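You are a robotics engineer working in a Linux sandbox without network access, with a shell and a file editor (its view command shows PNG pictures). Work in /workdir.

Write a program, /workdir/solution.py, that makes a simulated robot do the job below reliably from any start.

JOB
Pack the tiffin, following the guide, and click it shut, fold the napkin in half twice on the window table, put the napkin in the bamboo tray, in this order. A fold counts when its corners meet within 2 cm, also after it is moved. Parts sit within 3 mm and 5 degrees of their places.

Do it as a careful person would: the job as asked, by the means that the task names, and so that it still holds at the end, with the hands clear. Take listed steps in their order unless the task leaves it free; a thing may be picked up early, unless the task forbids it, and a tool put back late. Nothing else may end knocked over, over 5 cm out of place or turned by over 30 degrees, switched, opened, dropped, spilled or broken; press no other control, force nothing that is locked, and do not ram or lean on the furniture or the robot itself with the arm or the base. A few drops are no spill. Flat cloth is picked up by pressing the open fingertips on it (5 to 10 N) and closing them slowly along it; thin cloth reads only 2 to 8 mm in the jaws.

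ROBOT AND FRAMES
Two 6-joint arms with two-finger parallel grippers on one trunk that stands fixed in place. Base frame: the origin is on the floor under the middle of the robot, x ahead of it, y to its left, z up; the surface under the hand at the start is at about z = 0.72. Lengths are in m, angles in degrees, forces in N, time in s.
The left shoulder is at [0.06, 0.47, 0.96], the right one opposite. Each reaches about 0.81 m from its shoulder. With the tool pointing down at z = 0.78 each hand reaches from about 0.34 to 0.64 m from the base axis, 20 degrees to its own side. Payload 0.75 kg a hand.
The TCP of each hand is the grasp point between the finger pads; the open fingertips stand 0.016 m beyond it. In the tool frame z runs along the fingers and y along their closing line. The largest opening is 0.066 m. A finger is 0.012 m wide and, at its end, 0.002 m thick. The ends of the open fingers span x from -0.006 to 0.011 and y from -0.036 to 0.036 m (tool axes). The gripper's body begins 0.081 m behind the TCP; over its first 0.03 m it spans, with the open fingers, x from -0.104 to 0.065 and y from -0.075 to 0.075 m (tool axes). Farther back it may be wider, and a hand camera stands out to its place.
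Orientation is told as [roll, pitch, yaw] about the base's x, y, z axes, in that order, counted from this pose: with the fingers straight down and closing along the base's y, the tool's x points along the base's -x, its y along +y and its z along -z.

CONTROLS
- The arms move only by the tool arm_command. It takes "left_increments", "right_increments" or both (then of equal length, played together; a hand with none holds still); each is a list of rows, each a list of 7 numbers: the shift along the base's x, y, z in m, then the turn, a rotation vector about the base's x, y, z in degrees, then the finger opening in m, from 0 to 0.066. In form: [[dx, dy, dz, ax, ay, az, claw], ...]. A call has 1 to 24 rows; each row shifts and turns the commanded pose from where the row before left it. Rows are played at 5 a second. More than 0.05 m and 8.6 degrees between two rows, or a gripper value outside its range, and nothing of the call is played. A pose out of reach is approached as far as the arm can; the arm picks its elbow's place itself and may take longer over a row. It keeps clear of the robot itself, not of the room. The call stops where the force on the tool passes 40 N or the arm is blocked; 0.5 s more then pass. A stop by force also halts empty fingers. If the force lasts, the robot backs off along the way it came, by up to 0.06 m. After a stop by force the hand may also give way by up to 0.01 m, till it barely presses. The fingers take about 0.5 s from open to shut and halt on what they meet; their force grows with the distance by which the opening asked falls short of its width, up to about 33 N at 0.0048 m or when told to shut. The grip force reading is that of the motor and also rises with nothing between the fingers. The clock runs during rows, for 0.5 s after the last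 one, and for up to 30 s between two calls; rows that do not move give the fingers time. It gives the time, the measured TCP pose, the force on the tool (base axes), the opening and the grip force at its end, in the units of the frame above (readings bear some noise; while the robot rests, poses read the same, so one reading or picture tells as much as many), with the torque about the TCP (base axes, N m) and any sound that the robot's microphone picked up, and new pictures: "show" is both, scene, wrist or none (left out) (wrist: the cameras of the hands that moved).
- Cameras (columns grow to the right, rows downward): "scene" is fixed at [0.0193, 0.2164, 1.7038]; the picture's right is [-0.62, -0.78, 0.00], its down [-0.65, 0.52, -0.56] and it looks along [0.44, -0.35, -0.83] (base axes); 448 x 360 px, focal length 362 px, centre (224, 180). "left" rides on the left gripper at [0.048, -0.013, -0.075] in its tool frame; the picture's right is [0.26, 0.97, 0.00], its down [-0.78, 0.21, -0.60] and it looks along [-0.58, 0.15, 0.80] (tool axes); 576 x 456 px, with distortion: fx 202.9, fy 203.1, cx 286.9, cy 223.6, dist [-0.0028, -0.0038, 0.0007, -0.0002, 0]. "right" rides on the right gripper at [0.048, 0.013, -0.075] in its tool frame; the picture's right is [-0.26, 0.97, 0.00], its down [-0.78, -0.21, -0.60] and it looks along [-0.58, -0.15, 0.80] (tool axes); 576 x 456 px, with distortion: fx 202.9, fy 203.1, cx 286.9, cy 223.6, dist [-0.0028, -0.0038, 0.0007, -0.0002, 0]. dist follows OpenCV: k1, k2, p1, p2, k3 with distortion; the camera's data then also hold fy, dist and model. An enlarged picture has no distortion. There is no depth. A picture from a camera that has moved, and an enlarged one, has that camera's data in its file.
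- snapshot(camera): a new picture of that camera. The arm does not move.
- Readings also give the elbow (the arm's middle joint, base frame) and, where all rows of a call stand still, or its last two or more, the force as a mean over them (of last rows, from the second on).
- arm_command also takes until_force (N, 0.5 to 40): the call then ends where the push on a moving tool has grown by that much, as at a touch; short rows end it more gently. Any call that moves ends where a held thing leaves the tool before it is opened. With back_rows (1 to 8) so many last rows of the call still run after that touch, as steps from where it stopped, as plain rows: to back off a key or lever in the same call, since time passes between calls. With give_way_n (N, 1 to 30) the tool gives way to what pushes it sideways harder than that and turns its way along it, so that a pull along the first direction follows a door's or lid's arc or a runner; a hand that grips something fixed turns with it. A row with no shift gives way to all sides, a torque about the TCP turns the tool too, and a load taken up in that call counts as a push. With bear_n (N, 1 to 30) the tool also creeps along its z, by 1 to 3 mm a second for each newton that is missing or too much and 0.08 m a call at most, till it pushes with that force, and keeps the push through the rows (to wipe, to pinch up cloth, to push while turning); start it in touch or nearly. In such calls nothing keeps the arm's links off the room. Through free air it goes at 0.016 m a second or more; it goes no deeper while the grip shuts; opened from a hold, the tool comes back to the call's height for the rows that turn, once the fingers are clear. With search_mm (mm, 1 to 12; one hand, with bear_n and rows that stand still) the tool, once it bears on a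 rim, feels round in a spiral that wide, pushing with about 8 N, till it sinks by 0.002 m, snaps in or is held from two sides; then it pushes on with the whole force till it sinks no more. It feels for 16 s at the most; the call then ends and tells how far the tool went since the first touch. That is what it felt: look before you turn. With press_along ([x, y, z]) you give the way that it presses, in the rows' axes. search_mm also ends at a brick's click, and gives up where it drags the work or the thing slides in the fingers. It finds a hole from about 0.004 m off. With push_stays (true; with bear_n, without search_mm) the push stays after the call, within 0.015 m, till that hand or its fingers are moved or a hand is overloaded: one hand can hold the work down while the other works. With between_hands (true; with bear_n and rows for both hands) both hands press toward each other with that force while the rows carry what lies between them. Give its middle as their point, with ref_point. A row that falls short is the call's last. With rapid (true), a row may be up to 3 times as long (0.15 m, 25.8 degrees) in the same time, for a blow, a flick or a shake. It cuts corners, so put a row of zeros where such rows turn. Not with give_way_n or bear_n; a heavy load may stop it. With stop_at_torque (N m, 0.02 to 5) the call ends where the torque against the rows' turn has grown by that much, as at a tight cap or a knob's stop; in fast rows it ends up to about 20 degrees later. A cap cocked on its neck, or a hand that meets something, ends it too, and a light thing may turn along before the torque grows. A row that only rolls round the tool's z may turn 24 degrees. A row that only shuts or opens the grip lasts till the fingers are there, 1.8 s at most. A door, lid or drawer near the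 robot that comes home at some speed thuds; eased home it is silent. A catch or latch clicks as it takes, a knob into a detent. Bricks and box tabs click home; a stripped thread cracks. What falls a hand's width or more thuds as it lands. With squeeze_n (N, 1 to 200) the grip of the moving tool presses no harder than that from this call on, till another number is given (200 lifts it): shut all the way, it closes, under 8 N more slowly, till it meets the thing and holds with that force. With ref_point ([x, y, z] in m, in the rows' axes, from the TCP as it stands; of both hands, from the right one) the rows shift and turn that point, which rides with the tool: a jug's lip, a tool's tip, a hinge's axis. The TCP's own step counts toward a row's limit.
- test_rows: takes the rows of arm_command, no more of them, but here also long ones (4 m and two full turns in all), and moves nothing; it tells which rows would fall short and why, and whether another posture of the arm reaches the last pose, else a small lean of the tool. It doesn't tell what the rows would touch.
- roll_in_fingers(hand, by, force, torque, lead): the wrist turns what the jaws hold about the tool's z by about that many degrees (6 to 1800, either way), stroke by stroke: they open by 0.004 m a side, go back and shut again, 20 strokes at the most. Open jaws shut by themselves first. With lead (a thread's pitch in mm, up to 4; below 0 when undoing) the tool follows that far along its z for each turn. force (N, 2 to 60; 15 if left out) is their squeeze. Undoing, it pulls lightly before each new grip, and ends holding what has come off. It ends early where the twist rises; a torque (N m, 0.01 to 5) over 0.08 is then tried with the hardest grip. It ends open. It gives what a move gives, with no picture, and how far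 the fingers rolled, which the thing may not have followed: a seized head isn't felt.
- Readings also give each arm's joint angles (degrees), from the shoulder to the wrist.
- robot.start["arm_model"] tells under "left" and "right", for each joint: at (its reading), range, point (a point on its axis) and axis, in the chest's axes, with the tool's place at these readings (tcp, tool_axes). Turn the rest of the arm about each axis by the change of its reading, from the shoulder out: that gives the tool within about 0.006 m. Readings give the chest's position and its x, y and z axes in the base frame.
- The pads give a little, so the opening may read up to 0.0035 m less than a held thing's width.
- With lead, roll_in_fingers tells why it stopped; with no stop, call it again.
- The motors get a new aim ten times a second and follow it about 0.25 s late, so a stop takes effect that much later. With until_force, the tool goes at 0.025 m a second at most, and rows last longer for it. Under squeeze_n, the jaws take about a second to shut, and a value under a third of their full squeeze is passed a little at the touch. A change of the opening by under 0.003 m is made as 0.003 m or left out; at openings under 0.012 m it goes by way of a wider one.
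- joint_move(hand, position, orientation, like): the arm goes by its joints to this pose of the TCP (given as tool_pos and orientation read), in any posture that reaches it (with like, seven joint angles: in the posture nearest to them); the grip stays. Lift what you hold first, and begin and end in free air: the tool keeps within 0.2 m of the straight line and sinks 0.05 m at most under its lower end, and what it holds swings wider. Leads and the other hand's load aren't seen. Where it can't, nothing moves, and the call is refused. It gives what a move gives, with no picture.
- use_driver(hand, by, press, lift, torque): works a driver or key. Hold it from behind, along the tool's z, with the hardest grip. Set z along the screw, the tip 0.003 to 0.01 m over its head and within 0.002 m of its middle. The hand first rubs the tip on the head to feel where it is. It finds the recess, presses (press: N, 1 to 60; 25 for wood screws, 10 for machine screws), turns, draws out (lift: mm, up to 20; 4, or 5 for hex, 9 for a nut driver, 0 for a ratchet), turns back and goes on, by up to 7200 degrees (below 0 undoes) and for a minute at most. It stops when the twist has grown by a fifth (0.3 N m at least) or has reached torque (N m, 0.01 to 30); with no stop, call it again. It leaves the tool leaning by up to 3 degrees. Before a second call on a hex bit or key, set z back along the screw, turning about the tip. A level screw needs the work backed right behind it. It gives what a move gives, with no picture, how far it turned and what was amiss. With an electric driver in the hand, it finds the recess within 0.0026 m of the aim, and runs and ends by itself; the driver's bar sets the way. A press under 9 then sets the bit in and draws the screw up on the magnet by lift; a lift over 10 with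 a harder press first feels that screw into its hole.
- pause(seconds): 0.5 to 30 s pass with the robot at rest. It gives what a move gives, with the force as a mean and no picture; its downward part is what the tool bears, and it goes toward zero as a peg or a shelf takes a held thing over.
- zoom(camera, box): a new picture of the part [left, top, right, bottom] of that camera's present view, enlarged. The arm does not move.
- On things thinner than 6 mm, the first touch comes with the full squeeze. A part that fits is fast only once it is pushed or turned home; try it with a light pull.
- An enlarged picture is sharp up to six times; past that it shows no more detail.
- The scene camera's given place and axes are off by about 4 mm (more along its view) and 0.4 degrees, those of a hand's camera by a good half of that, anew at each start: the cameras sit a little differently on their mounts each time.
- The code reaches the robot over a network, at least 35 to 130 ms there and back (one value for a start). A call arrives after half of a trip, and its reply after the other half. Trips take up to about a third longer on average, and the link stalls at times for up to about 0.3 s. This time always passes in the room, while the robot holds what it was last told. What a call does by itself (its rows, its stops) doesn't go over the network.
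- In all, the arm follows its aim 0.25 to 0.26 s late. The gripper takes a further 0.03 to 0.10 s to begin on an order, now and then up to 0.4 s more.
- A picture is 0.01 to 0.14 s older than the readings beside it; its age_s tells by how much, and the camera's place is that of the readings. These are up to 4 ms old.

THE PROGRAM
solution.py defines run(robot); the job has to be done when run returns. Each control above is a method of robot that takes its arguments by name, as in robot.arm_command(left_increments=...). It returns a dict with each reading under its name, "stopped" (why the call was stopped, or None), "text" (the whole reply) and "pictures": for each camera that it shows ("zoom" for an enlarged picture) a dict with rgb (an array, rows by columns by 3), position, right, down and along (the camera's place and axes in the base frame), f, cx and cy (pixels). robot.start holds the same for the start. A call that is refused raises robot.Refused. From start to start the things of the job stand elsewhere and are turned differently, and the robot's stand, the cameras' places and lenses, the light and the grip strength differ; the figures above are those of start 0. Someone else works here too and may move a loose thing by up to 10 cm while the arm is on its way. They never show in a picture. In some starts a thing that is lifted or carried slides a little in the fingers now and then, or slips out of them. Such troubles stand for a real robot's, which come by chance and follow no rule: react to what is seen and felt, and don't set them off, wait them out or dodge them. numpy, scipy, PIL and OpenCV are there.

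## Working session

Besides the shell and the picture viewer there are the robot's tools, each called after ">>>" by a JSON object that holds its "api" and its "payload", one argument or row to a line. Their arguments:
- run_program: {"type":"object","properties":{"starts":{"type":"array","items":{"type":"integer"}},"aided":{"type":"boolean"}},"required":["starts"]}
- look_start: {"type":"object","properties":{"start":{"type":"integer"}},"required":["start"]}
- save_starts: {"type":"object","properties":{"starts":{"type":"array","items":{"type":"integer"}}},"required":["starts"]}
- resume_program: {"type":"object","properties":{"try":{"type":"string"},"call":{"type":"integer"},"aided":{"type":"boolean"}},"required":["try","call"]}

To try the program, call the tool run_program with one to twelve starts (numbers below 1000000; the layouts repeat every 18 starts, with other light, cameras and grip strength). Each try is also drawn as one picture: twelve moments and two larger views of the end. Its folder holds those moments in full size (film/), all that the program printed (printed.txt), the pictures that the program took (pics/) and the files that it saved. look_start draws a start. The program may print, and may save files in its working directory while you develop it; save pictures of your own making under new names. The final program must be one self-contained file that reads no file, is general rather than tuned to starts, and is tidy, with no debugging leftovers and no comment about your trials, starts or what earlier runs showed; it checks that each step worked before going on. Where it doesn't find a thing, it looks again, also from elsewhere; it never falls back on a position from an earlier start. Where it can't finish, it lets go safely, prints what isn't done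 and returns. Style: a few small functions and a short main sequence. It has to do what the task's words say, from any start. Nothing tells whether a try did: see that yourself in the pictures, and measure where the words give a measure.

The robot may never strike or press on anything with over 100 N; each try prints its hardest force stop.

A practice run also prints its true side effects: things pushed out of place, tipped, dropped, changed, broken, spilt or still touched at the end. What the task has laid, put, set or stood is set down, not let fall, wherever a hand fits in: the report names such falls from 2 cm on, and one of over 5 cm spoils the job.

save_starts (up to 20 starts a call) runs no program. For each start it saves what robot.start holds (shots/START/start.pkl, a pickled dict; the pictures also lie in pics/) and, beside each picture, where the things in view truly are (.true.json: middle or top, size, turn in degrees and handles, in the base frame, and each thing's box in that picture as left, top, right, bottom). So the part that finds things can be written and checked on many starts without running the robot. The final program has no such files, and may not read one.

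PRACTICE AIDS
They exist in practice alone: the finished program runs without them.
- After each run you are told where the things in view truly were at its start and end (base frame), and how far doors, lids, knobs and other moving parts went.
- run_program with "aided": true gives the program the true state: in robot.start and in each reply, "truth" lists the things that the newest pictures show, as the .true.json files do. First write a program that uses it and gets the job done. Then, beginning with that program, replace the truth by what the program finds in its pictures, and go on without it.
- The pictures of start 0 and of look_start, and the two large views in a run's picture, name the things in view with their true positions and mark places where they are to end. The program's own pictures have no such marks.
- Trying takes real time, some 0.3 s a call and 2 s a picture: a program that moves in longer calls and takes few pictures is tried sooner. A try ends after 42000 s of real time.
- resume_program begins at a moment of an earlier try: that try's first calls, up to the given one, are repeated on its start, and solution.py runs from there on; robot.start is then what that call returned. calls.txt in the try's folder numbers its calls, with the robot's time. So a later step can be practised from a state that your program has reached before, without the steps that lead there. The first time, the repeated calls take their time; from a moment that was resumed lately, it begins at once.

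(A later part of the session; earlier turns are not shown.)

View /workdir/a.png

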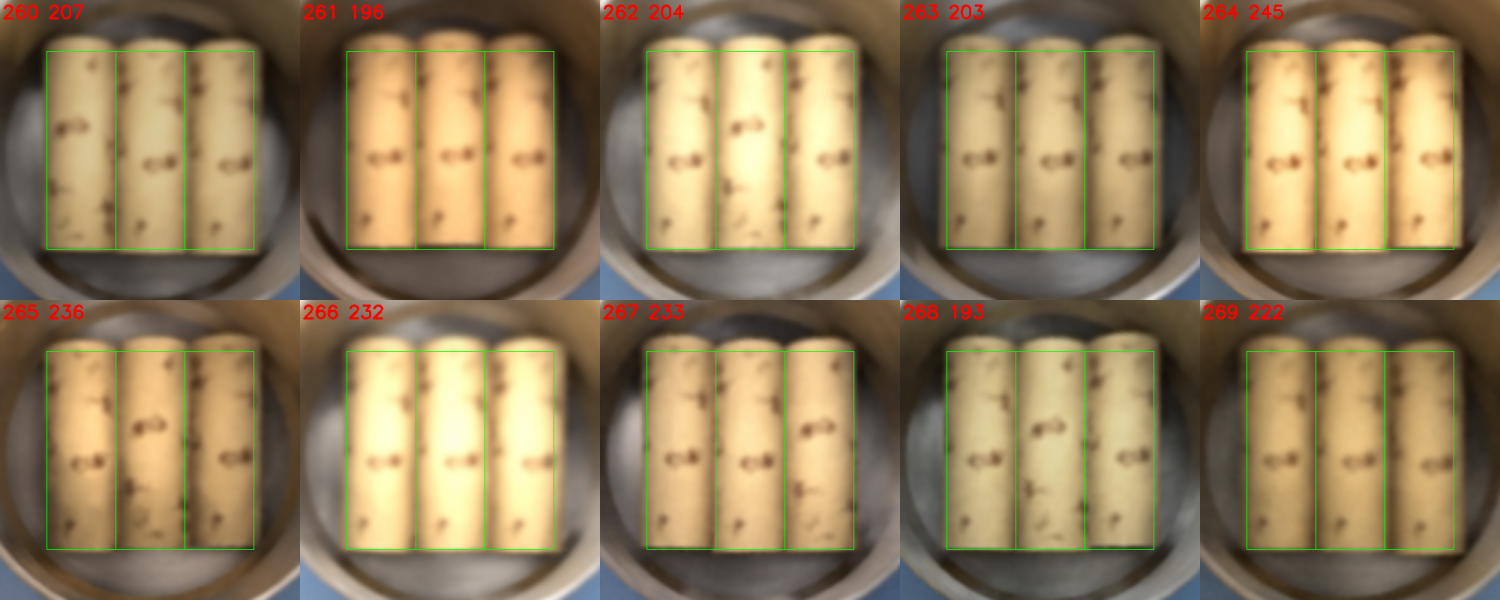

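```bash
cd /workdir; cat t_h.py; cat var.txt; cat k.txt; cat mkstate.py; grep -n "def resumed" -A22 t_common.py t_tif.py | head -60; ls runs | tail -22
```

```text
def hooks(d):
    L,R=d.L,d.R; d.ims=[]; d.stage=1; m=lambda v:str((np.array(v)*1e3).round().astype(int).tolist()).replace(' ',''); p=lambda *a:print(*a,end=' ')
    def add(im,tag):
        im=cv2.resize(im[...,::-1].clip(0,255).astype(np.uint8),(280,224)); cv2.putText(im,tag,(3,14),0,.5,(255,0,0),2); d.ims.append(im); n=(len(d.ims)+4)//5
        cv2.imwrite('m.png',np.vstack([np.hstack((d.ims+[d.ims[0]*0]*5)[5*i:5*i+5]) for i in range(n)]))
    def cam(A,tag): add(d.look(A,tag).rgb[20:360,75:500],tag)
    def pic(tag,h=.12): add(d.scene(at(corners(d).mean(0),.74),h)['pictures']['zoom']['rgb'],tag)
    def mx(): c=corners(d); return round(1e3*max(np.linalg.norm(u-q) for u in c for q in c))
    def pairs(way):
        c=corners(d); B=np.array([heading(way),heading(way+np.pi/2)]); i=np.argsort(c@heading(way)); a,b=sorted(i[:2]),sorted(i[2:]); d.order=(a,b)
        return m([B@(c[a[1]]-c[a[0]]),B@(c[b[1]]-c[b[0]])])
    def four(way):
        c=corners(d); B=np.array([heading(way),heading(way+np.pi/2),UP]); a,b=getattr(d,'order',([0,3],[1,2])); return m((c[a]-c[b].mean(0))@B.T)
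    def dbg(tag,*a):
        if DRY:
            if tag in('face','back','far','set','up','folded','mishap','passed','laid','stowed'): print(tag,*['%s %s q%s l%d'%(A.side[0],m(A.tip),np.degrees(A.q).round().astype(int),np.degrees(np.arccos(-A.rot[2,2]))) for A in (L,R)],a if tag=='mishap' else '')
            return
        if tag=='survey': return p('box',*([m(a[0].middle[:2]),round(np.degrees(a[0].angle))] if d.stage!=2 else []),m(a[0].sides))
        if tag=='hover': return np.linalg.norm(list(a[0].values()))>.008 and p('hov',m([v[:2] for v in a[0].values()]))
        if tag=='pressed': return p(''.join('%s%+.0f'%(A.side[0],v*1e3) for A,v in a[0].items()))
        if tag=='shut': return p('w',*['%.1f'%(A.width*1e3) for A in a[0]])
        if tag=='level': return 0 and p('~'+''.join('%s%+.1f/%+.1f'%(A.side[0],np.degrees(v),np.degrees(A.rot[2,1]-v)) for A,v in zip(*a)))
        if tag=='gathered': return p('<%s%+.0f,%.0f,n%d>'%(a[0].side[0],(a[1]+a[2])/2*1e3,(.032+a[2]-a[1])*1e3,a[3]))
        if tag=='see': return (cam(a[1],a[0]),p(a[0],'M%d'%mx())) if len(a)>1 else None
        if tag=='hang': d.look(L); c=corners(d); return p('hang',m([c[1,2]-c[2,2],c[0,2]-c[3,2]]))
        if tag=='table': return p('table',m(a[0][1]),'%.1f %.0f'%(np.degrees(a[1]),a[2]))
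        if tag=='slid': return p('slid',m(a[0][:2]))
        if tag=='face': cam(L,tag); c=corners(d); return p('face %.1f'%(L.width*1e3),'M%d'%mx() if d.stage>2 else m([(L.tip-mine(d,u))@L.rot[:,2] for u in c if gap(u,L.tip)<.08]))
        if tag=='passed': cam(R,tag); return p('passed %.1f'%(R.width*1e3),'M%d'%mx())
        if tag=='laid': cam(R,tag); return p('laid M%d'%mx())
        if tag=='stowed': d.look(R); pic('tray',.16); return print('TRAY',four(a[0]),'MAX',mx(),m((np.array(d.true('napkin')[0]['centre'])-d.true('bamboo tray')[0]['centre'])),d.true('napkin')[0]['lies_open'],'t=%.0f'%R.reply['t'])
        if tag=='in tray': return print('in tray',m(a[0].sides),m(a[1][:2]))
        if tag=='back': return p('back',pairs(a[1]))
        if tag=='drawn': return p('d%+.0f'%(a[0]*1e3))
        if tag=='end': return p('end',m(a[0]))
        if tag=='far': c=corners(d); d.k=c[:,2].argsort()[:2]; d.c=c[d.k].mean(0); return p('far',m(a[0][:2]),round(np.degrees(a[1])),'d%.0f'%((a[0]-L.tip)@heading(a[1])*1e3))
        if tag=='set': cam(L,tag); return p('moved',m((corners(d)[d.k].mean(0)-d.c)[:2]),'b%.0f'%np.degrees(-L.rot[:,2]@heading(a[1])),'set',four(a[1]))
        if tag=='up': a[0] is L and cam(L,tag); return a[0] is L and p('up',four(a[1]))
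        if tag=='folded': d.stage=3; cam(L,tag); return print('\n  F2',four(a[1]),'MAX',mx())
        if tag=='raised': cam(R,tag); return p('w%.1f'%(R.width*1e3),*([four(np.pi/2)] if d.stage==3 else []))
        if tag=='entry':
            t=mine(d,d.true('bamboo tray')[0]['centre']); return p('tray',m((t-a[0].pos)[:2]),'%.2f'%a[0].support)
        if tag=='mishap':
            pic(tag,.2); d.mishaps=getattr(d,'mishaps',0)+1
            if d.mishaps>globals().get('RETRIES',0): raise Trouble('stop')
            return
        if tag=='left':
            d.look(R if d.stage==3 else L)
            if d.stage==1: pic('fold1',.18); print('\n  F1',pairs(a[0]+np.pi/2))
            d.stage+=1
    d.cam=cam
    def look(arm): return d.look(arm)
    globals().update(DEBUG=dbg,look=look)
    if DRY:
        y=float(os.environ.get('YAW',0)); bx=lambda p,s,a:Box(p,np.array(s),a,turn(a*UP).T[:2]); d.boxes=[bx(P(*eval(os.environ.get('AT','.4,.07')),.72),(.26,.26),y),bx(P(.417,.01,.72),(.13,.26),FIRST_WAY+y/3),bx(P(.365,.195,.72),(.13,.13),D(125)),bx(P(.36,-.32,.72),(.13,.13),0),bx(P(.36,-.28,.72),(.13,.13),0)]
        class Fake:
            def __init__(s,*a): s.points=np.array([[.438,.17]])
            def box(s,n): return d.boxes[0]
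            def recentre(s,b): return b.middle
        def srv(arm,guess,inner=survey):
            b=d.boxes[0]; print('survey',m(guess),m(b.middle)); r=inner(arm,b.middle); d.boxes.pop(0); return r
        globals().update(survey=srv,Cloth=Fake,stripes=lambda *a:0,good_ridge=lambda *a:True,hem=lambda *a:0,weave=lambda v,p,w:w,table_edge=lambda arm:(arm.move(*arm.reaching(P(.38,.28,.9),hand_pose(0))),(P(.45,float(os.environ.get('Y',.3)),TABLE_Z),0))[1])
def resumed(robot,folder):
    import glob
    VAR=eval(open('/workdir/var.txt').read()); k=int(open('/workdir/k.txt').read()); open('/workdir/k.txt','w').write(str(k+1)); V=VAR[k%len(VAR)]; globals().update(V)
    r=robot.snapshot(camera='scene'); f='/workdir/runs/%s/state.pkl'%globals().get('FROM',folder)
    d=Dev(robot,f); d.note(r); hooks(d)
    for A in (d.L,d.R): A.opening=A.width*(A.width>.005)
    return d
[{'FROM': '198_start257'}, {'FROM': '198_start257', 'INW': 0.04, 'WIDE': 0.03}, {'FROM': '193_start231', 'INW': 0.04, 'WIDE': 0.03}]3from off import *
import off,sys
off.DEBUG=lambda *a:None
folder='runs/'+sys.argv[1]; B,V=final_bench(folder); R=B.arm
num=lambda f:int(f.split('/')[-1].split('_')[0])
Ls=sorted(map(num,glob.glob(folder+'/pics/*_left.json'))); Rs=sorted(map(num,glob.glob(folder+'/pics/*_right.json')))
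k=sum(r<Ls[1] for r in Rs); _,V2=final_views(folder,slice(k-2,k),'right',R)
off.BOARD_VIEWS=TABLE_VIEWS['left']; src=open('off.py').read(); exec(src[src.index('def final_views'):src.index('def final_bench')].replace("0<k<7 and side=='right'","0<k<6"),off.__dict__)
L,V3=off.final_views(folder,slice(1,6),'left')
board=calibrate(V+V2+V3,B.board); print(board,np.degrees([R.offsets,L.offsets]).round(1))
s0=pickle.load(open('shots/%d/start.pkl'%(int(folder.split('start')[1])%18),'rb'))
T=json.load(open(glob.glob('shots/%d/pics/*scene.true.json'%(int(folder.split('start')[1])%18))[0])); T=T if isinstance(T,list) else [v for v in T.values() if isinstance(v,list)][0]
pickle.dump(dict(model=s0['arm_model'],T=T,board=board,R=(R.offsets,R.mount),L=(L.offsets,L.mount),log=[],opening=OPEN),open(folder+'/state.pkl','wb'))
_,V4=off.final_views(folder,slice(6,8),'left',L); near=board[0]-TABLE_EDGE; box=Cloth(V4,np.array([near+.2,.1,TABLE_Z]),.33).box(0); print(box.middle,box.sides,np.degrees(box.angle))
pickle.dump(tuple(box),open(folder+'/box.pkl','wb'))
k=int(sys.argv[2]) if sys.argv[2:] else 11
_,V4=off.final_views(folder,slice(k,k+2),'left',L); box=Cloth(V4,FIRST_END-.06*heading(FIRST_WAY),.33).box(FIRST_WAY); print(box.middle,box.sides,np.degrees(box.angle))
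pickle.dump(tuple(box),open(folder+'/box2.pkl','wb'))
198_start253
198_start254
198_start255
198_start256
198_start257
198_start258
198_start259
199_start257
200_start231
201_start257
202_start257
203_start231
204_start260
204_start261
204_start262
204_start263
204_start264
204_start265
204_start266
204_start267
204_start268
204_start269
```

```bash
cd /workdir && cat t_common.py t_h.py t_tif.py t84.py > t.py && ./build.sh t.py && echo "[{'FROM':'198_start257','INW':.095,'WIDE':.066},{'FROM':'198_start257','INW':.075,'WIDE':.066},{'FROM':'198_start257','INW':.108,'WIDE':.04}]" > var.txt && echo -n 0 > k.txt
```

```text
(no output)
```

>>> {"api": "resume_program", "payload": {
  "try": "198_start257",
  "call": 623,
  "aided": true
}}

```text
start 257: the program ran to its end; ended at 791 s after 47 calls; force stops 0; side effects: tf napkin is still touched; picture: runs/205_start257/film.png
truly, at the start (base frame, m): yellow rice tin middle [0.549, -0.444, 0.752], turned -105.0 degrees; roti roll middle [0.294, -0.465, 0.739], turned 0.0 degrees; roti roll middle [0.353, -0.445, 0.739], turned -95.0 degrees; roti roll middle [0.414, -0.465, 0.739], turned 0.0 degrees; laddoo sweet middle [0.514, -0.217, 0.747], turned 164.0 degrees; laddoo sweet middle [0.501, -0.33, 0.747], turned -90.0 degrees; laddoo sweet middle [0.569, -0.255, 0.747], turned -90.0 degrees; laddoo sweet middle [0.599, -0.312, 0.747], turned -76.0 degrees; red tiffin tin middle [0.335, -0.602, 0.752], turned -90.0 degrees; green tiffin tin middle [0.42, -0.728, 0.755], turned -90.0 degrees; tiffin lid middle [0.52, -0.615, 0.744], turned -90.0 degrees; napkin middle [0.371, 0.098, 0.72], its own corners [[0.254, 0.249, 0.721], [0.221, -0.009, 0.721], [0.481, -0.046, 0.721], [0.514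, 0.212, 0.722]], 100% lying open; tray top [0.367, -0.292, 0.733], turned -90.0 degrees; bamboo tray middle [0.367, -0.292, 0.739], turned -90.0 degrees; blue board middle [0.435, -0.49, 0.724], turned -90.0 degrees
truly, at the end (base frame, m): yellow rice tin middle [0.55, -0.445, 0.752], turned -105.0 degrees; red tiffin tin middle [0.55, -0.445, 0.792], turned -91.0 degrees; green tiffin tin middle [0.55, -0.445, 0.835], turned -90.0 degrees; tiffin lid middle [0.55, -0.445, 0.871], turned -90.0 degrees; napkin middle [0.407, 0.037, 0.724], its own corners [[0.41, 0.157, 0.753], [0.514, -0.025, 0.721], [0.518, -0.048, 0.721], [0.412, 0.158, 0.751]], 49% lying open; tray top [0.367, -0.292, 0.733], turned -90.0 degrees; bamboo tray middle [0.367, -0.292, 0.739], turned -90.0 degrees; blue board middle [0.435, -0.49, 0.724], turned -90.0 degrees
0.095 0.066: before -5,-2 on -5,-1 ([-33, -90], [419, 61]) -6,-1 -15,-2 -22,1 -26,1 -25,5 ([-18, -86], [526, -57])
off -22,7
```

>>> {"api": "resume_program", "payload": {
  "try": "198_start257",
  "call": 623,
  "aided": true
}}

```text
start 257: the program ran to its end; ended at 790 s after 46 calls; force stops 0; side effects: tf napkin is still touched; picture: runs/206_start257/film.png
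truly, at the start (base frame, m): yellow rice tin middle [0.549, -0.444, 0.752], turned -105.0 degrees; roti roll middle [0.294, -0.465, 0.739], turned 0.0 degrees; roti roll middle [0.353, -0.445, 0.739], turned -95.0 degrees; roti roll middle [0.414, -0.465, 0.739], turned 0.0 degrees; laddoo sweet middle [0.514, -0.217, 0.747], turned 164.0 degrees; laddoo sweet middle [0.501, -0.33, 0.747], turned -90.0 degrees; laddoo sweet middle [0.569, -0.255, 0.747], turned -90.0 degrees; laddoo sweet middle [0.599, -0.312, 0.747], turned -76.0 degrees; red tiffin tin middle [0.335, -0.602, 0.752], turned -90.0 degrees; green tiffin tin middle [0.42, -0.728, 0.755], turned -90.0 degrees; tiffin lid middle [0.52, -0.615, 0.744], turned -90.0 degrees; napkin middle [0.371, 0.098, 0.72], its own corners [[0.254, 0.249, 0.721], [0.221, -0.009, 0.721], [0.481, -0.046, 0.721], [0.514, 0.212, 0.722]], 100% lying open; tray top [0.367, -0.292, 0.733], turned -90.0 degrees; bamboo tray middle [0.367, -0.292, 0.739], turned -90.0 degrees; blue board middle [0.435, -0.49, 0.724], turned -90.0 degrees
truly, at the end (base frame, m): yellow rice tin middle [0.55, -0.445, 0.752], turned -105.0 degrees; red tiffin tin middle [0.55, -0.445, 0.792], turned -91.0 degrees; green tiffin tin middle [0.55, -0.445, 0.835], turned -90.0 degrees; tiffin lid middle [0.55, -0.445, 0.871], turned -90.0 degrees; napkin middle [0.408, 0.038, 0.724], its own corners [[0.41, 0.157, 0.753], [0.514, -0.022, 0.721], [0.526, -0.044, 0.721], [0.413, 0.158, 0.752]], 49% lying open; tray top [0.367, -0.292, 0.733], turned -90.0 degrees; bamboo tray middle [0.367, -0.292, 0.739], turned -90.0 degrees; blue board middle [0.435, -0.49, 0.724], turned -90.0 degrees
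0.075 0.066: before -5,-2 on -4,-2 ([-32, -75], [421, 63]) -6,-1 -12,-3 -18,-2 -27,-1 -27,-2 ([-23, -73], [535, -53])
off -25,0
```

>>> {"api": "resume_program", "payload": {
  "try": "198_start257",
  "call": 623,
  "aided": true
}}

```text
start 257: the program ran to its end; ended at 787 s after 43 calls; force stops 0; side effects: tf napkin is still touched; picture: runs/207_start257/film.png
truly, at the start (base frame, m): yellow rice tin middle [0.549, -0.444, 0.752], turned -105.0 degrees; roti roll middle [0.294, -0.465, 0.739], turned 0.0 degrees; roti roll middle [0.353, -0.445, 0.739], turned -95.0 degrees; roti roll middle [0.414, -0.465, 0.739], turned 0.0 degrees; laddoo sweet middle [0.514, -0.217, 0.747], turned 164.0 degrees; laddoo sweet middle [0.501, -0.33, 0.747], turned -90.0 degrees; laddoo sweet middle [0.569, -0.255, 0.747], turned -90.0 degrees; laddoo sweet middle [0.599, -0.312, 0.747], turned -76.0 degrees; red tiffin tin middle [0.335, -0.602, 0.752], turned -90.0 degrees; green tiffin tin middle [0.42, -0.728, 0.755], turned -90.0 degrees; tiffin lid middle [0.52, -0.615, 0.744], turned -90.0 degrees; napkin middle [0.371, 0.098, 0.72], its own corners [[0.254, 0.249, 0.721], [0.221, -0.009, 0.721], [0.481, -0.046, 0.721], [0.514, 0.212, 0.722]], 100% lying open; tray top [0.367, -0.292, 0.733], turned -90.0 degrees; bamboo tray middle [0.367, -0.292, 0.739], turned -90.0 degrees; blue board middle [0.435, -0.49, 0.724], turned -90.0 degrees
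truly, at the end (base frame, m): yellow rice tin middle [0.55, -0.445, 0.752], turned -105.0 degrees; red tiffin tin middle [0.55, -0.445, 0.792], turned -91.0 degrees; green tiffin tin middle [0.55, -0.445, 0.835], turned -90.0 degrees; tiffin lid middle [0.55, -0.445, 0.871], turned -90.0 degrees; napkin middle [0.406, 0.038, 0.724], its own corners [[0.409, 0.157, 0.754], [0.508, -0.025, 0.721], [0.52, -0.047, 0.721], [0.412, 0.158, 0.753]], 49% lying open; tray top [0.367, -0.292, 0.733], turned -90.0 degrees; bamboo tray middle [0.367, -0.292, 0.739], turned -90.0 degrees; blue board middle [0.435, -0.49, 0.724], turned -90.0 degrees
0.108 0.04: before -5,-2 on -5,-1 ([-31, -105], [419, 61]) -7,-1 -15,-2 -19,-3 -28,-4 -27,-5 ([-24, -102], [531, -56])
off -25,0
```

```bash
cd /workdir && cat > t85.py <<'E'
INW,WIDE,PRESSED,MODE,FORCE,YAW=.075,.04,1,'',4,150
def run(robot):
    d=resumed(robot,''); left,right=L,R=d.L,d.R; L.opening=0; globals().update(DEBUG=lambda *a:None); print(MODE,FORCE,YAW,end=': ')
    def log(tag=''):
        d.look(R); c=corners(d); a=unit(at(c[2]-c[3],0)); b=np.cross(UP,a)
        print(tag+'%d,%d(f%d z%.1f t%.1f l%d)'%(mm(a@(c[1]-c[2])),mm(b@(c[1]-c[2])),mm(a@(R.tip-mine(d,c[2]))),1e3*(R.tip[2]-TABLE_Z),np.degrees(R.rot[2,1]),np.degrees(R.rot[2,0])),end=' ')
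    way=np.radians(-87); d.look(L); corner=beside(L.tip,way,-STUB-.015,-INSET)
    near=d.board[0]-TABLE_EDGE; goal=beside(np.array([max(near + 0.02, 0.295), 0.108, 0]), SECOND_WAY, 0, -NAPKIN / 2)
    right.opening = WIDE; push=dict(PRESS,bear_n=FORCE)
    if not PRESSED:
        if R.tip[2]<.73: R.opening=.04; lift_off([R],.016); R.opening=WIDE
        pos, rot = right.reaching(beside(corner, way, 0.23, INW), hand_pose(way + np.radians(YAW)))
        right.move(*right.reaching(pos + 0.12 * UP, rot))
        press_on({right: (pos, rot)}, push)
    else: play({R:[[0]*6+[WIDE]]*5},**push)
    log('on ')
    end={'':hand_pose(np.pi/2,.1,np.pi/2),'keep':R.rot,'yaw':turn(np.radians(27)*UP)@R.rot,'lean':hand_pose(np.pi/2,.5,np.pi/2)}[MODE]
    ends = {right: (beside(goal, SECOND_WAY, 0.23, INW), end),
            left: (beside(goal, SECOND_WAY, STUB, INSET), hand_pose(SECOND_WAY + np.pi / 2, 0.25, SECOND_WAY))}
    starts = {arm: (arm.tip, arm.rot) for arm in ends}
    for share in (0.25, 0.5, 0.75, 1, 1):
        rows = {}
        for arm, (tip, rot) in starts.items():
            pos, rot = tip_pose(tip + share * (ends[arm][0] - tip), turn(share * turn_between(rot, ends[arm][1])) @ rot)
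            rows[arm] = [[*at(pos - arm.pos, 0) / 6, *np.degrees(turn_between(arm.rot, rot)) / 6, arm.opening]] * 6
        play(rows, **push); log(); d.cam(R,'q')
    lift_off([right], 0.016); lift_off([left], 0.006); right.move(*right.reaching(right.tip + 0.07 * UP, right.rot)); log('off '); d.cam(R,'off'); d.cam(L,'off')
E
cat t_common.py t_h.py t_tif.py t85.py > t.py && ./build.sh t.py && echo "[{'FROM':'198_start257','MODE':'keep'},{'FROM':'198_start257','MODE':'lean'},{'FROM':'198_start257','FORCE':16}]" > var.txt && echo -n 0 > k.txt
```

```text
(no output)
```

>>> {"api": "resume_program", "payload": {
  "try": "198_start257",
  "call": 623,
  "aided": true
}}

```text
start 257: the program ran to its end; ended at 771 s after 32 calls; force stops 0; side effects: tf napkin is still touched; picture: runs/208_start257/film.png
truly, at the start (base frame, m): yellow rice tin middle [0.549, -0.444, 0.752], turned -105.0 degrees; roti roll middle [0.294, -0.465, 0.739], turned 0.0 degrees; roti roll middle [0.353, -0.445, 0.739], turned -95.0 degrees; roti roll middle [0.414, -0.465, 0.739], turned 0.0 degrees; laddoo sweet middle [0.514, -0.217, 0.747], turned 164.0 degrees; laddoo sweet middle [0.501, -0.33, 0.747], turned -90.0 degrees; laddoo sweet middle [0.569, -0.255, 0.747], turned -90.0 degrees; laddoo sweet middle [0.599, -0.312, 0.747], turned -76.0 degrees; red tiffin tin middle [0.335, -0.602, 0.752], turned -90.0 degrees; green tiffin tin middle [0.42, -0.728, 0.755], turned -90.0 degrees; tiffin lid middle [0.52, -0.615, 0.744], turned -90.0 degrees; napkin middle [0.371, 0.098, 0.72], its own corners [[0.254, 0.249, 0.721], [0.221, -0.009, 0.721], [0.481, -0.046, 0.721], [0.514, 0.212, 0.722]], 100% lying open; tray top [0.367, -0.292, 0.733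], turned -90.0 degrees; bamboo tray middle [0.367, -0.292, 0.739], turned -90.0 degrees; blue board middle [0.435, -0.49, 0.724], turned -90.0 degrees
truly, at the end (base frame, m): yellow rice tin middle [0.55, -0.445, 0.752], turned -105.0 degrees; red tiffin tin middle [0.55, -0.445, 0.792], turned -91.0 degrees; green tiffin tin middle [0.55, -0.445, 0.835], turned -90.0 degrees; tiffin lid middle [0.55, -0.445, 0.871], turned -90.0 degrees; napkin middle [0.407, 0.039, 0.723], its own corners [[0.408, 0.158, 0.752], [0.511, -0.023, 0.721], [0.52, -0.045, 0.721], [0.411, 0.158, 0.751]], 49% lying open; tray top [0.367, -0.292, 0.733], turned -90.0 degrees; bamboo tray middle [0.367, -0.292, 0.739], turned -90.0 degrees; blue board middle [0.435, -0.49, 0.724], turned -90.0 degrees
keep 4 150: on -2,-3(f-27 z2.5 t-0.4 l-17) -5,-4(f-28 z2.7 t-0.4 l-17) -16,-6(f-32 z2.9 t-0.6 l-17) -23,-5(f-27 z3.0 t-0.7 l-17) -25,-1(f-25 z3.2 t-0.4 l-17) -25,-1(f-25 z3.1 t-0.5 l-17) off -24,2(f-18 z96.5 t0.4 l-14)
```

>>> {"api": "resume_program", "payload": {
  "try": "198_start257",
  "call": 623,
  "aided": true
}}

```text
start 257: the program ran to its end; ended at 771 s after 32 calls; force stops 0; side effects: tf napkin is still touched; picture: runs/209_start257/film.png
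truly, at the start (base frame, m): yellow rice tin middle [0.549, -0.444, 0.752], turned -105.0 degrees; roti roll middle [0.294, -0.465, 0.739], turned 0.0 degrees; roti roll middle [0.353, -0.445, 0.739], turned -95.0 degrees; roti roll middle [0.414, -0.465, 0.739], turned 0.0 degrees; laddoo sweet middle [0.514, -0.217, 0.747], turned 164.0 degrees; laddoo sweet middle [0.501, -0.33, 0.747], turned -90.0 degrees; laddoo sweet middle [0.569, -0.255, 0.747], turned -90.0 degrees; laddoo sweet middle [0.599, -0.312, 0.747], turned -76.0 degrees; red tiffin tin middle [0.335, -0.602, 0.752], turned -90.0 degrees; green tiffin tin middle [0.42, -0.728, 0.755], turned -90.0 degrees; tiffin lid middle [0.52, -0.615, 0.744], turned -90.0 degrees; napkin middle [0.371, 0.098, 0.72], its own corners [[0.254, 0.249, 0.721], [0.221, -0.009, 0.721], [0.481, -0.046, 0.721], [0.514, 0.212, 0.722]], 100% lying open; tray top [0.367, -0.292, 0.733], turned -90.0 degrees; bamboo tray middle [0.367, -0.292, 0.739], turned -90.0 degrees; blue board middle [0.435, -0.49, 0.724], turned -90.0 degrees
truly, at the end (base frame, m): yellow rice tin middle [0.55, -0.445, 0.752], turned -105.0 degrees; red tiffin tin middle [0.55, -0.445, 0.792], turned -91.0 degrees; green tiffin tin middle [0.55, -0.445, 0.835], turned -90.0 degrees; tiffin lid middle [0.55, -0.445, 0.871], turned -90.0 degrees; napkin middle [0.409, 0.039, 0.724], its own corners [[0.41, 0.158, 0.752], [0.512, -0.02, 0.721], [0.523, -0.044, 0.721], [0.412, 0.159, 0.751]], 49% lying open; tray top [0.367, -0.292, 0.733], turned -90.0 degrees; bamboo tray middle [0.367, -0.292, 0.739], turned -90.0 degrees; blue board middle [0.435, -0.49, 0.724], turned -90.0 degrees
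lean 4 150: on -2,-3(f-27 z2.5 t-0.4 l-17) -4,-4(f-26 z3.0 t-0.6 l-20) -13,-5(f-29 z3.6 t-0.5 l-23) -16,-6(f-27 z3.9 t-0.8 l-25) -27,-7(f-24 z4.5 t-0.5 l-27) -27,-7(f-22 z4.3 t-0.0 l-27) off -26,2(f-13 z98.0 t1.6 l-26)
```

>>> {"api": "resume_program", "payload": {
  "try": "198_start257",
  "call": 623,
  "aided": true
}}

```text
start 257: the program ran to its end; ended at 773 s after 35 calls; force stops 0; side effects: tf napkin is still touched; picture: runs/210_start257/film.png
truly, at the start (base frame, m): yellow rice tin middle [0.549, -0.444, 0.752], turned -105.0 degrees; roti roll middle [0.294, -0.465, 0.739], turned 0.0 degrees; roti roll middle [0.353, -0.445, 0.739], turned -95.0 degrees; roti roll middle [0.414, -0.465, 0.739], turned 0.0 degrees; laddoo sweet middle [0.514, -0.217, 0.747], turned 164.0 degrees; laddoo sweet middle [0.501, -0.33, 0.747], turned -90.0 degrees; laddoo sweet middle [0.569, -0.255, 0.747], turned -90.0 degrees; laddoo sweet middle [0.599, -0.312, 0.747], turned -76.0 degrees; red tiffin tin middle [0.335, -0.602, 0.752], turned -90.0 degrees; green tiffin tin middle [0.42, -0.728, 0.755], turned -90.0 degrees; tiffin lid middle [0.52, -0.615, 0.744], turned -90.0 degrees; napkin middle [0.371, 0.098, 0.72], its own corners [[0.254, 0.249, 0.721], [0.221, -0.009, 0.721], [0.481, -0.046, 0.721], [0.514, 0.212, 0.722]], 100% lying open; tray top [0.367, -0.292, 0.733], turned -90.0 degrees; bamboo tray middle [0.367, -0.292, 0.739], turned -90.0 degrees; blue board middle [0.435, -0.49, 0.724], turned -90.0 degrees
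truly, at the end (base frame, m): yellow rice tin middle [0.55, -0.445, 0.752], turned -105.0 degrees; red tiffin tin middle [0.55, -0.445, 0.792], turned -91.0 degrees; green tiffin tin middle [0.55, -0.445, 0.835], turned -90.0 degrees; tiffin lid middle [0.55, -0.445, 0.871], turned -90.0 degrees; napkin middle [0.409, 0.038, 0.724], its own corners [[0.409, 0.156, 0.751], [0.512, -0.019, 0.721], [0.521, -0.041, 0.721], [0.411, 0.156, 0.75]], 48% lying open; tray top [0.367, -0.292, 0.733], turned -90.0 degrees; bamboo tray middle [0.367, -0.292, 0.739], turned -90.0 degrees; blue board middle [0.435, -0.49, 0.724], turned -90.0 degrees
 16 150: on -2,-3(f-29 z2.6 t-0.4 l-17) -4,-3(f-24 z2.5 t-0.8 l-17) -4,-2(f-26 z2.7 t-1.5 l-12) -16,-4(f-27 z2.1 t-1.4 l-9) -26,-6(f-27 z1.9 t-0.6 l-5) -27,-6(f-27 z2.1 t0.2 l-5) off -24,3(f-14 z91.9 t2.6 l-2)
```

```bash
cd /workdir; ls runs/210_start257/pics | grep png | tr '\n' ' '; python3 - <<'E'
import cv2,glob,numpy as np
fs=sorted(glob.glob('/workdir/runs/210_start257/pics/*_right.png'))
print(len(fs))
sel=[fs[0],fs[4],fs[6],fs[8],fs[-1]]+[sorted(glob.glob('/workdir/runs/210_start257/pics/*_left.png'))[-1]]
ims=[cv2.imread(f)[:400] for f in sel]
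cv2.imwrite('/workdir/a.png',cv2.resize(np.vstack([np.hstack(ims[:3]),np.hstack(ims[3:])]),None,fx=.85,fy=.85))
E
```

```text
677_scene.png 678_left.png 680_right.png 682_right.png 683_right.png 685_right.png 686_right.png 688_right.png 689_right.png 691_right.png 692_right.png 694_right.png 695_right.png 709_right.png 710_right.png 711_left.png 13
```

View /workdir/a.png

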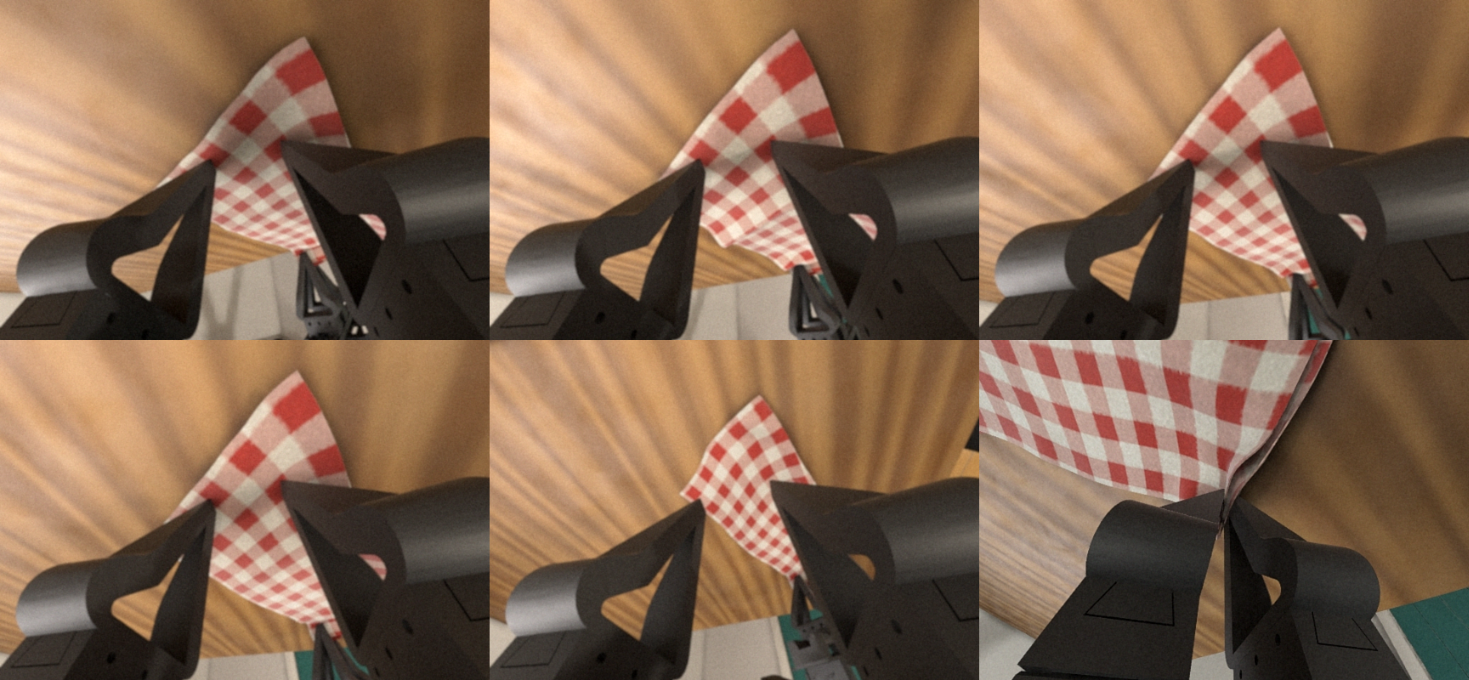

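```bash
cd /workdir && sed -i 's/0\.23, INW/AHEAD, INW/g; 1s/^/AHEAD=.23; /' t85.py && sed -i "s/play(rows, \*\*push); log(); d.cam(R,'q')/play(rows, **push); log()/; s/d.cam(R,'off'); d.cam(L,'off')/park(R); cv2.imwrite('z.png',d.scene(at(corners(d).mean(0)-[.04,.03,0],.725),.13)['pictures']['zoom']['rgb'][...,::-1])/" t85.py && cat t_common.py t_h.py t_tif.py t85.py > t.py && ./build.sh t.py && echo "[{'FROM':'198_start257','PRESSED':0,'AHEAD':.253,'WIDE':.066,'INW':.043,'YAW':180,'MODE':'yaw'},{'FROM':'198_start257','PRESSED':0,'AHEAD':.19}]" > var.txt && echo -n 0 > k.txt
```

```text
(no output)
```

>>> {"api": "resume_program", "payload": {
  "try": "198_start257",
  "call": 623,
  "aided": true
}}

```text
start 257: the program crashed; ended at 764 s after 16 calls; force stops 0; side effects: tf napkin is still touched; picture: runs/211_start257/film.png
truly, at the start (base frame, m): yellow rice tin middle [0.549, -0.444, 0.752], turned -105.0 degrees; roti roll middle [0.294, -0.465, 0.739], turned 0.0 degrees; roti roll middle [0.353, -0.445, 0.739], turned -95.0 degrees; roti roll middle [0.414, -0.465, 0.739], turned 0.0 degrees; laddoo sweet middle [0.514, -0.217, 0.747], turned 164.0 degrees; laddoo sweet middle [0.501, -0.33, 0.747], turned -90.0 degrees; laddoo sweet middle [0.569, -0.255, 0.747], turned -90.0 degrees; laddoo sweet middle [0.599, -0.312, 0.747], turned -76.0 degrees; red tiffin tin middle [0.335, -0.602, 0.752], turned -90.0 degrees; green tiffin tin middle [0.42, -0.728, 0.755], turned -90.0 degrees; tiffin lid middle [0.52, -0.615, 0.744], turned -90.0 degrees; napkin middle [0.371, 0.098, 0.72], its own corners [[0.254, 0.249, 0.721], [0.221, -0.009, 0.721], [0.481, -0.046, 0.721], [0.514, 0.212, 0.722]], 100% lying open; tray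 top [0.367, -0.292, 0.733], turned -90.0 degrees; bamboo tray middle [0.367, -0.292, 0.739], turned -90.0 degrees; blue board middle [0.435, -0.49, 0.724], turned -90.0 degrees
truly, at the end (base frame, m): yellow rice tin middle [0.55, -0.445, 0.752], turned -105.0 degrees; red tiffin tin middle [0.55, -0.445, 0.792], turned -91.0 degrees; green tiffin tin middle [0.55, -0.445, 0.835], turned -90.0 degrees; tiffin lid middle [0.55, -0.445, 0.871], turned -90.0 degrees; napkin middle [0.347, 0.189, 0.723], its own corners [[0.405, 0.296, 0.75], [0.412, 0.07, 0.721], [0.414, 0.065, 0.721], [0.408, 0.295, 0.748]], 49% lying open; tray top [0.367, -0.292, 0.733], turned -90.0 degrees; bamboo tray middle [0.367, -0.292, 0.739], turned -90.0 degrees
yaw 4 180: Traceback (most recent call last):
  File "<frozen runpy>", line 203, in _run_module_as_main
  File "<frozen runpy>", line 88, in _run_code
  File "solution.py", line 2074, in run
    press_on({right: (pos, rot)}, push)
    ~~~~~~~~^^^^^^^^^^^^^^^^^^^^^^^^^^^
  File "solution.py", line 1496, in press_on
    even_out(poses, push, tilt)
    ~~~~~~~~^^^^^^^^^^^^^^^^^^^
  File "solution.py", line 1481, in even_out
    (up, first), (down, second) = [rock(dict.fromkeys(arms, slope), push) for slope in (0.055, -0.055)]
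                                   ~~~~^^^^^^^^^^^^^^^^^^^^^^^^^^^^^^^^^^
  File "solution.py", line 1475, in rock
    play(rows, **push)
    ~~~~^^^^^^^^^^^^^^
  File "solution.py", line 237, in play
    reply = arms[0].robot.arm_command(**increments, **options)
  File "solution.py", line 1894, in logged
    r=inner(**o); odd=[l for l in r['text'].split('\n') if l.strip() and not l.startswith(('left_','right_','chest','t:','heard: snap','left joints allow','right joints allow','stops so far'))]
           ~~~~~~~~~~~~^^
Refused: row 1 steps farther than a row can; nothing moved
```

>>> {"api": "resume_program", "payload": {
  "try": "198_start257",
  "call": 623,
  "aided": true
}}

```text
start 257: the program ran to its end; ended at 796 s after 50 calls; force stops 0; side effects: tf napkin is still touched; picture: runs/212_start257/film.png
truly, at the start (base frame, m): yellow rice tin middle [0.549, -0.444, 0.752], turned -105.0 degrees; roti roll middle [0.294, -0.465, 0.739], turned 0.0 degrees; roti roll middle [0.353, -0.445, 0.739], turned -95.0 degrees; roti roll middle [0.414, -0.465, 0.739], turned 0.0 degrees; laddoo sweet middle [0.514, -0.217, 0.747], turned 164.0 degrees; laddoo sweet middle [0.501, -0.33, 0.747], turned -90.0 degrees; laddoo sweet middle [0.569, -0.255, 0.747], turned -90.0 degrees; laddoo sweet middle [0.599, -0.312, 0.747], turned -76.0 degrees; red tiffin tin middle [0.335, -0.602, 0.752], turned -90.0 degrees; green tiffin tin middle [0.42, -0.728, 0.755], turned -90.0 degrees; tiffin lid middle [0.52, -0.615, 0.744], turned -90.0 degrees; napkin middle [0.371, 0.098, 0.72], its own corners [[0.254, 0.249, 0.721], [0.221, -0.009, 0.721], [0.481, -0.046, 0.721], [0.514, 0.212, 0.722]], 100% lying open; tray top [0.367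, -0.292, 0.733], turned -90.0 degrees; bamboo tray middle [0.367, -0.292, 0.739], turned -90.0 degrees; blue board middle [0.435, -0.49, 0.724], turned -90.0 degrees
truly, at the end (base frame, m): yellow rice tin middle [0.55, -0.445, 0.752], turned -105.0 degrees; red tiffin tin middle [0.55, -0.445, 0.792], turned -91.0 degrees; green tiffin tin middle [0.55, -0.445, 0.835], turned -90.0 degrees; tiffin lid middle [0.55, -0.445, 0.871], turned -90.0 degrees; napkin middle [0.407, 0.04, 0.724], its own corners [[0.411, 0.159, 0.755], [0.514, -0.021, 0.721], [0.522, -0.046, 0.721], [0.414, 0.159, 0.754]], 49% lying open; tray top [0.367, -0.292, 0.733], turned -90.0 degrees; bamboo tray middle [0.367, -0.292, 0.739], turned -90.0 degrees; blue board middle [0.435, -0.49, 0.724], turned -90.0 degrees
 4 150: on -5,-2(f-70 z3.8 t-0.1 l-30) -5,-2(f-67 z3.3 t-0.5 l-26) -14,0(f-69 z3.0 t-1.4 l-18) -24,3(f-70 z2.6 t-1.2 l-12) -28,3(f-65 z2.2 t-0.0 l-5) -28,3(f-65 z1.7 t-0.2 l-5) off -26,5(f-59 z89.9 t1.4 l-3)
```

```bash
cd /workdir; cat src/90_main.py; cat t82.py | head -40; python3 - <<'E'
import cv2,glob,numpy as np
fs=sorted(glob.glob('/workdir/runs/212_start257/pics/*_right.png'))
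ims=[cv2.imread(f)[:400] for f in fs[:5]]+[cv2.resize(cv2.imread('/workdir/runs/212_start257/z.png'),(576,400))]
cv2.imwrite('/workdir/a.png',cv2.resize(np.vstack([np.hstack(ims[:3]),np.hstack(ims[3:])]),None,fx=.85,fy=.85))
E
```

```text
# ---------------------------------------------------------------- the job

def run(robot):
    left, right = Arm(robot, "left"), Arm(robot, "right")
    undone = ["pack the tiffin", "fold the napkin twice", "put the napkin in the tray"]
    try:
        park(left)
        bench, views = take_stock(right)
        pack_tiffin(bench)
        undone.pop(0)
        calibrate_both(left, bench, views)
        near = bench.board[0] - TABLE_EDGE
        box = fold_napkin(left, right, near)
        undone.pop(0)
        fetch_napkin(left, right, box, near)
        stow_napkin(bench)
    except (Trouble, robot.Refused) as trouble:
        print(f"Not done: {'; '.join(undone)} ({trouble})")
    for arm in (left, right):
        retire(arm)
TAUT,FORCE,ROWS,PRE=0,4,6,0
def run(robot):
    F=open('/workdir/from.txt').read().strip(); d=resumed(robot,F); L,R=d.L,d.R; left,right=L,R; R.opening=.04; print(TAUT,FORCE,ROWS,PRE,end=': ')
    def log():
        d.look(R); c=corners(d); a=unit(at(c[2]-c[3],0)); print('%d/%d/%d'%(mm(a@(c[1]-c[2])),mm(a@(R.tip-mine(d,c[2]))),mm(gap(L.tip,R.tip))),end=' ')
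    near=d.board[0]-TABLE_EDGE; goal=beside(np.array([max(near + 0.02, 0.295), 0.108, 0]), SECOND_WAY, 0, -NAPKIN / 2)
    ends = {right: (beside(goal, SECOND_WAY, 0.23, 0.075), hand_pose(np.pi / 2, 0.1, np.pi / 2)),
            left: (beside(goal, SECOND_WAY, STUB, INSET), hand_pose(SECOND_WAY + np.pi / 2, 0.25, SECOND_WAY))}
    if PRE: play({R:[[0]*6+[.04]]*6},**dict(PRESS,bear_n=PRE)); print("z",mm(R.tip[2],1),end=" ")
    starts = {arm: (arm.tip, arm.rot) for arm in ends}
    for shares in zip((0.25, 0.5, 0.75, 1, 1),(.25-TAUT,.5-TAUT,.75-TAUT,1-TAUT,1)):
        rows = {}
        for share,(arm, (tip, rot)) in zip(shares,starts.items()):
            pos, rot = tip_pose(tip + share * (ends[arm][0] - tip), turn(share * turn_between(rot, ends[arm][1])) @ rot)
            rows[arm] = [[*at(pos - arm.pos, 0) / ROWS, *np.degrees(turn_between(arm.rot, rot)) / ROWS, arm.opening]] * ROWS
        play(rows, **dict(PRESS,bear_n=FORCE)); log()
```

View /workdir/a.png

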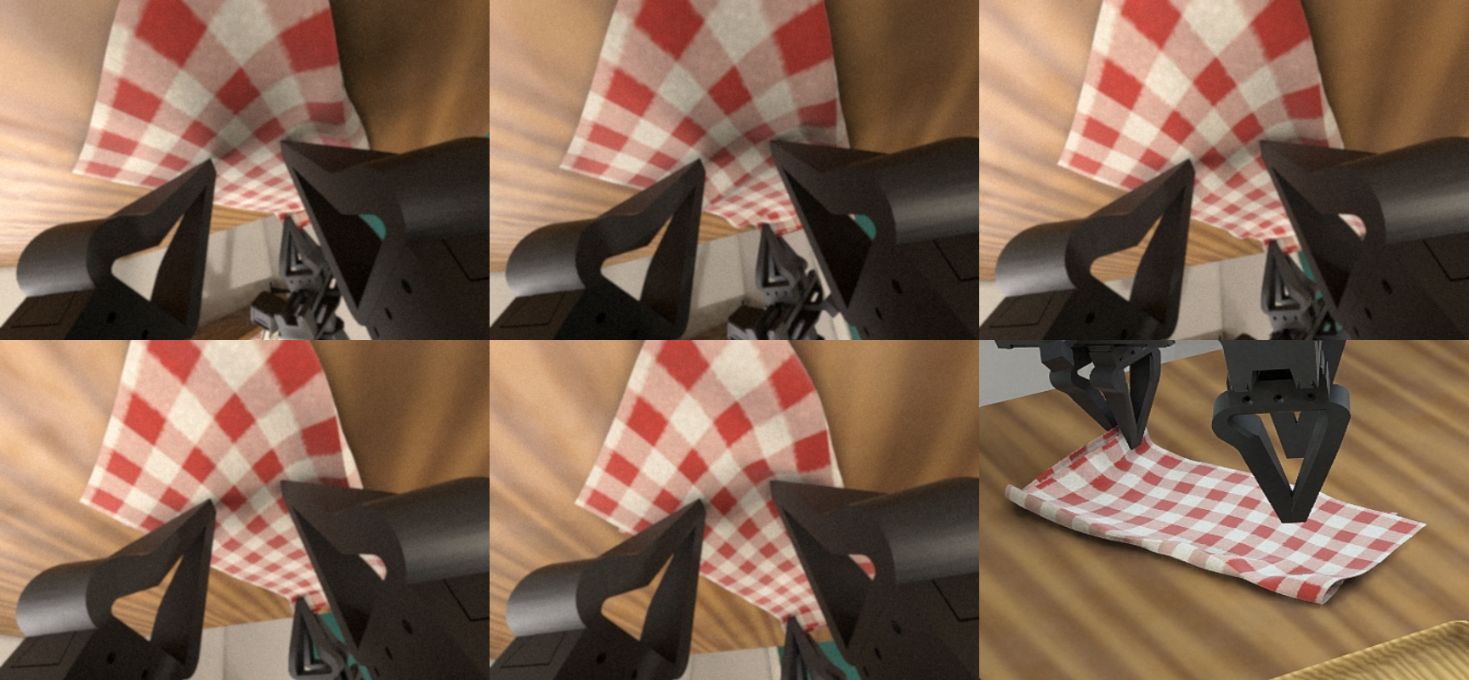

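```bash
cd /workdir && cat > t86.py <<'E'
RISE,TAUT,PATH=0,0,''
def run(robot):
    d=resumed(robot,''); left,right=L,R=d.L,d.R; L.opening=0; R.opening=.04; globals().update(DEBUG=lambda *a:None); print(RISE,TAUT,PATH,end=': '); ims=[]
    def log(tag=''):
        d.look(L); ims.append(cv2.resize(d.scene(at(corners(d).mean(0)-[.04,.03,0],.725),.14)['pictures']['zoom']['rgb'][...,::-1],(490,394))); c=corners(d); a=unit(at(c[2]-c[3],0)); b=np.cross(UP,a)
        print(tag+'%d,%d(bot%d top%d gap%d Lz%.1f)'%(mm(a@(c[1]-c[2])),mm(b@(c[1]-c[2])),mm(gap(c[0],c[1])),mm(gap(c[3],c[2])),mm(gap(L.tip,R.tip)),1e3*(L.tip[2]-TABLE_Z)),end=' ')
    near=d.board[0]-TABLE_EDGE; goal=beside(np.array([max(near + 0.02, 0.295), 0.108, 0]), SECOND_WAY, 0, -NAPKIN / 2)
    log('on ')
    if RISE: L.move(L.pos+RISE*UP+.25*RISE*heading(-np.pi/2),step=.005,within=.002)
    ends = {right: (beside(goal, SECOND_WAY, .23, .075), hand_pose(np.pi/2,.1,np.pi/2)),
            left: (beside(goal, SECOND_WAY, STUB, INSET), hand_pose(SECOND_WAY + np.pi / 2, 0.25, SECOND_WAY))}
    starts = {arm: (arm.tip, arm.rot) for arm in ends}
    for shares in zip((0.25, 0.5, 0.75, 1, 1),(.25-TAUT,.5-TAUT,.75-.7*TAUT,1-.3*TAUT,1)):
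        rows = {}
        for share,(arm, (tip, rot)) in zip(shares,starts.items()):
            pos, rot = tip_pose(tip + share * (ends[arm][0] - tip), turn(share * turn_between(rot, ends[arm][1])) @ rot)
            rows[arm] = [[*at(pos - arm.pos, 0) / 6, *np.degrees(turn_between(arm.rot, rot)) / 6, arm.opening]] * 6
        play(rows, **LIGHT_PRESS); log()
    cv2.imwrite('z.png',np.vstack([np.hstack(ims[:3]),np.hstack(ims[3:6])]))
E
cat t_common.py t_h.py t_tif.py t86.py > t.py && ./build.sh t.py && echo "[{'FROM':'198_start257','RISE':.02},{'FROM':'198_start257','TAUT':.12}]" > var.txt && echo -n 0 > k.txt
```

```text
(no output)
```

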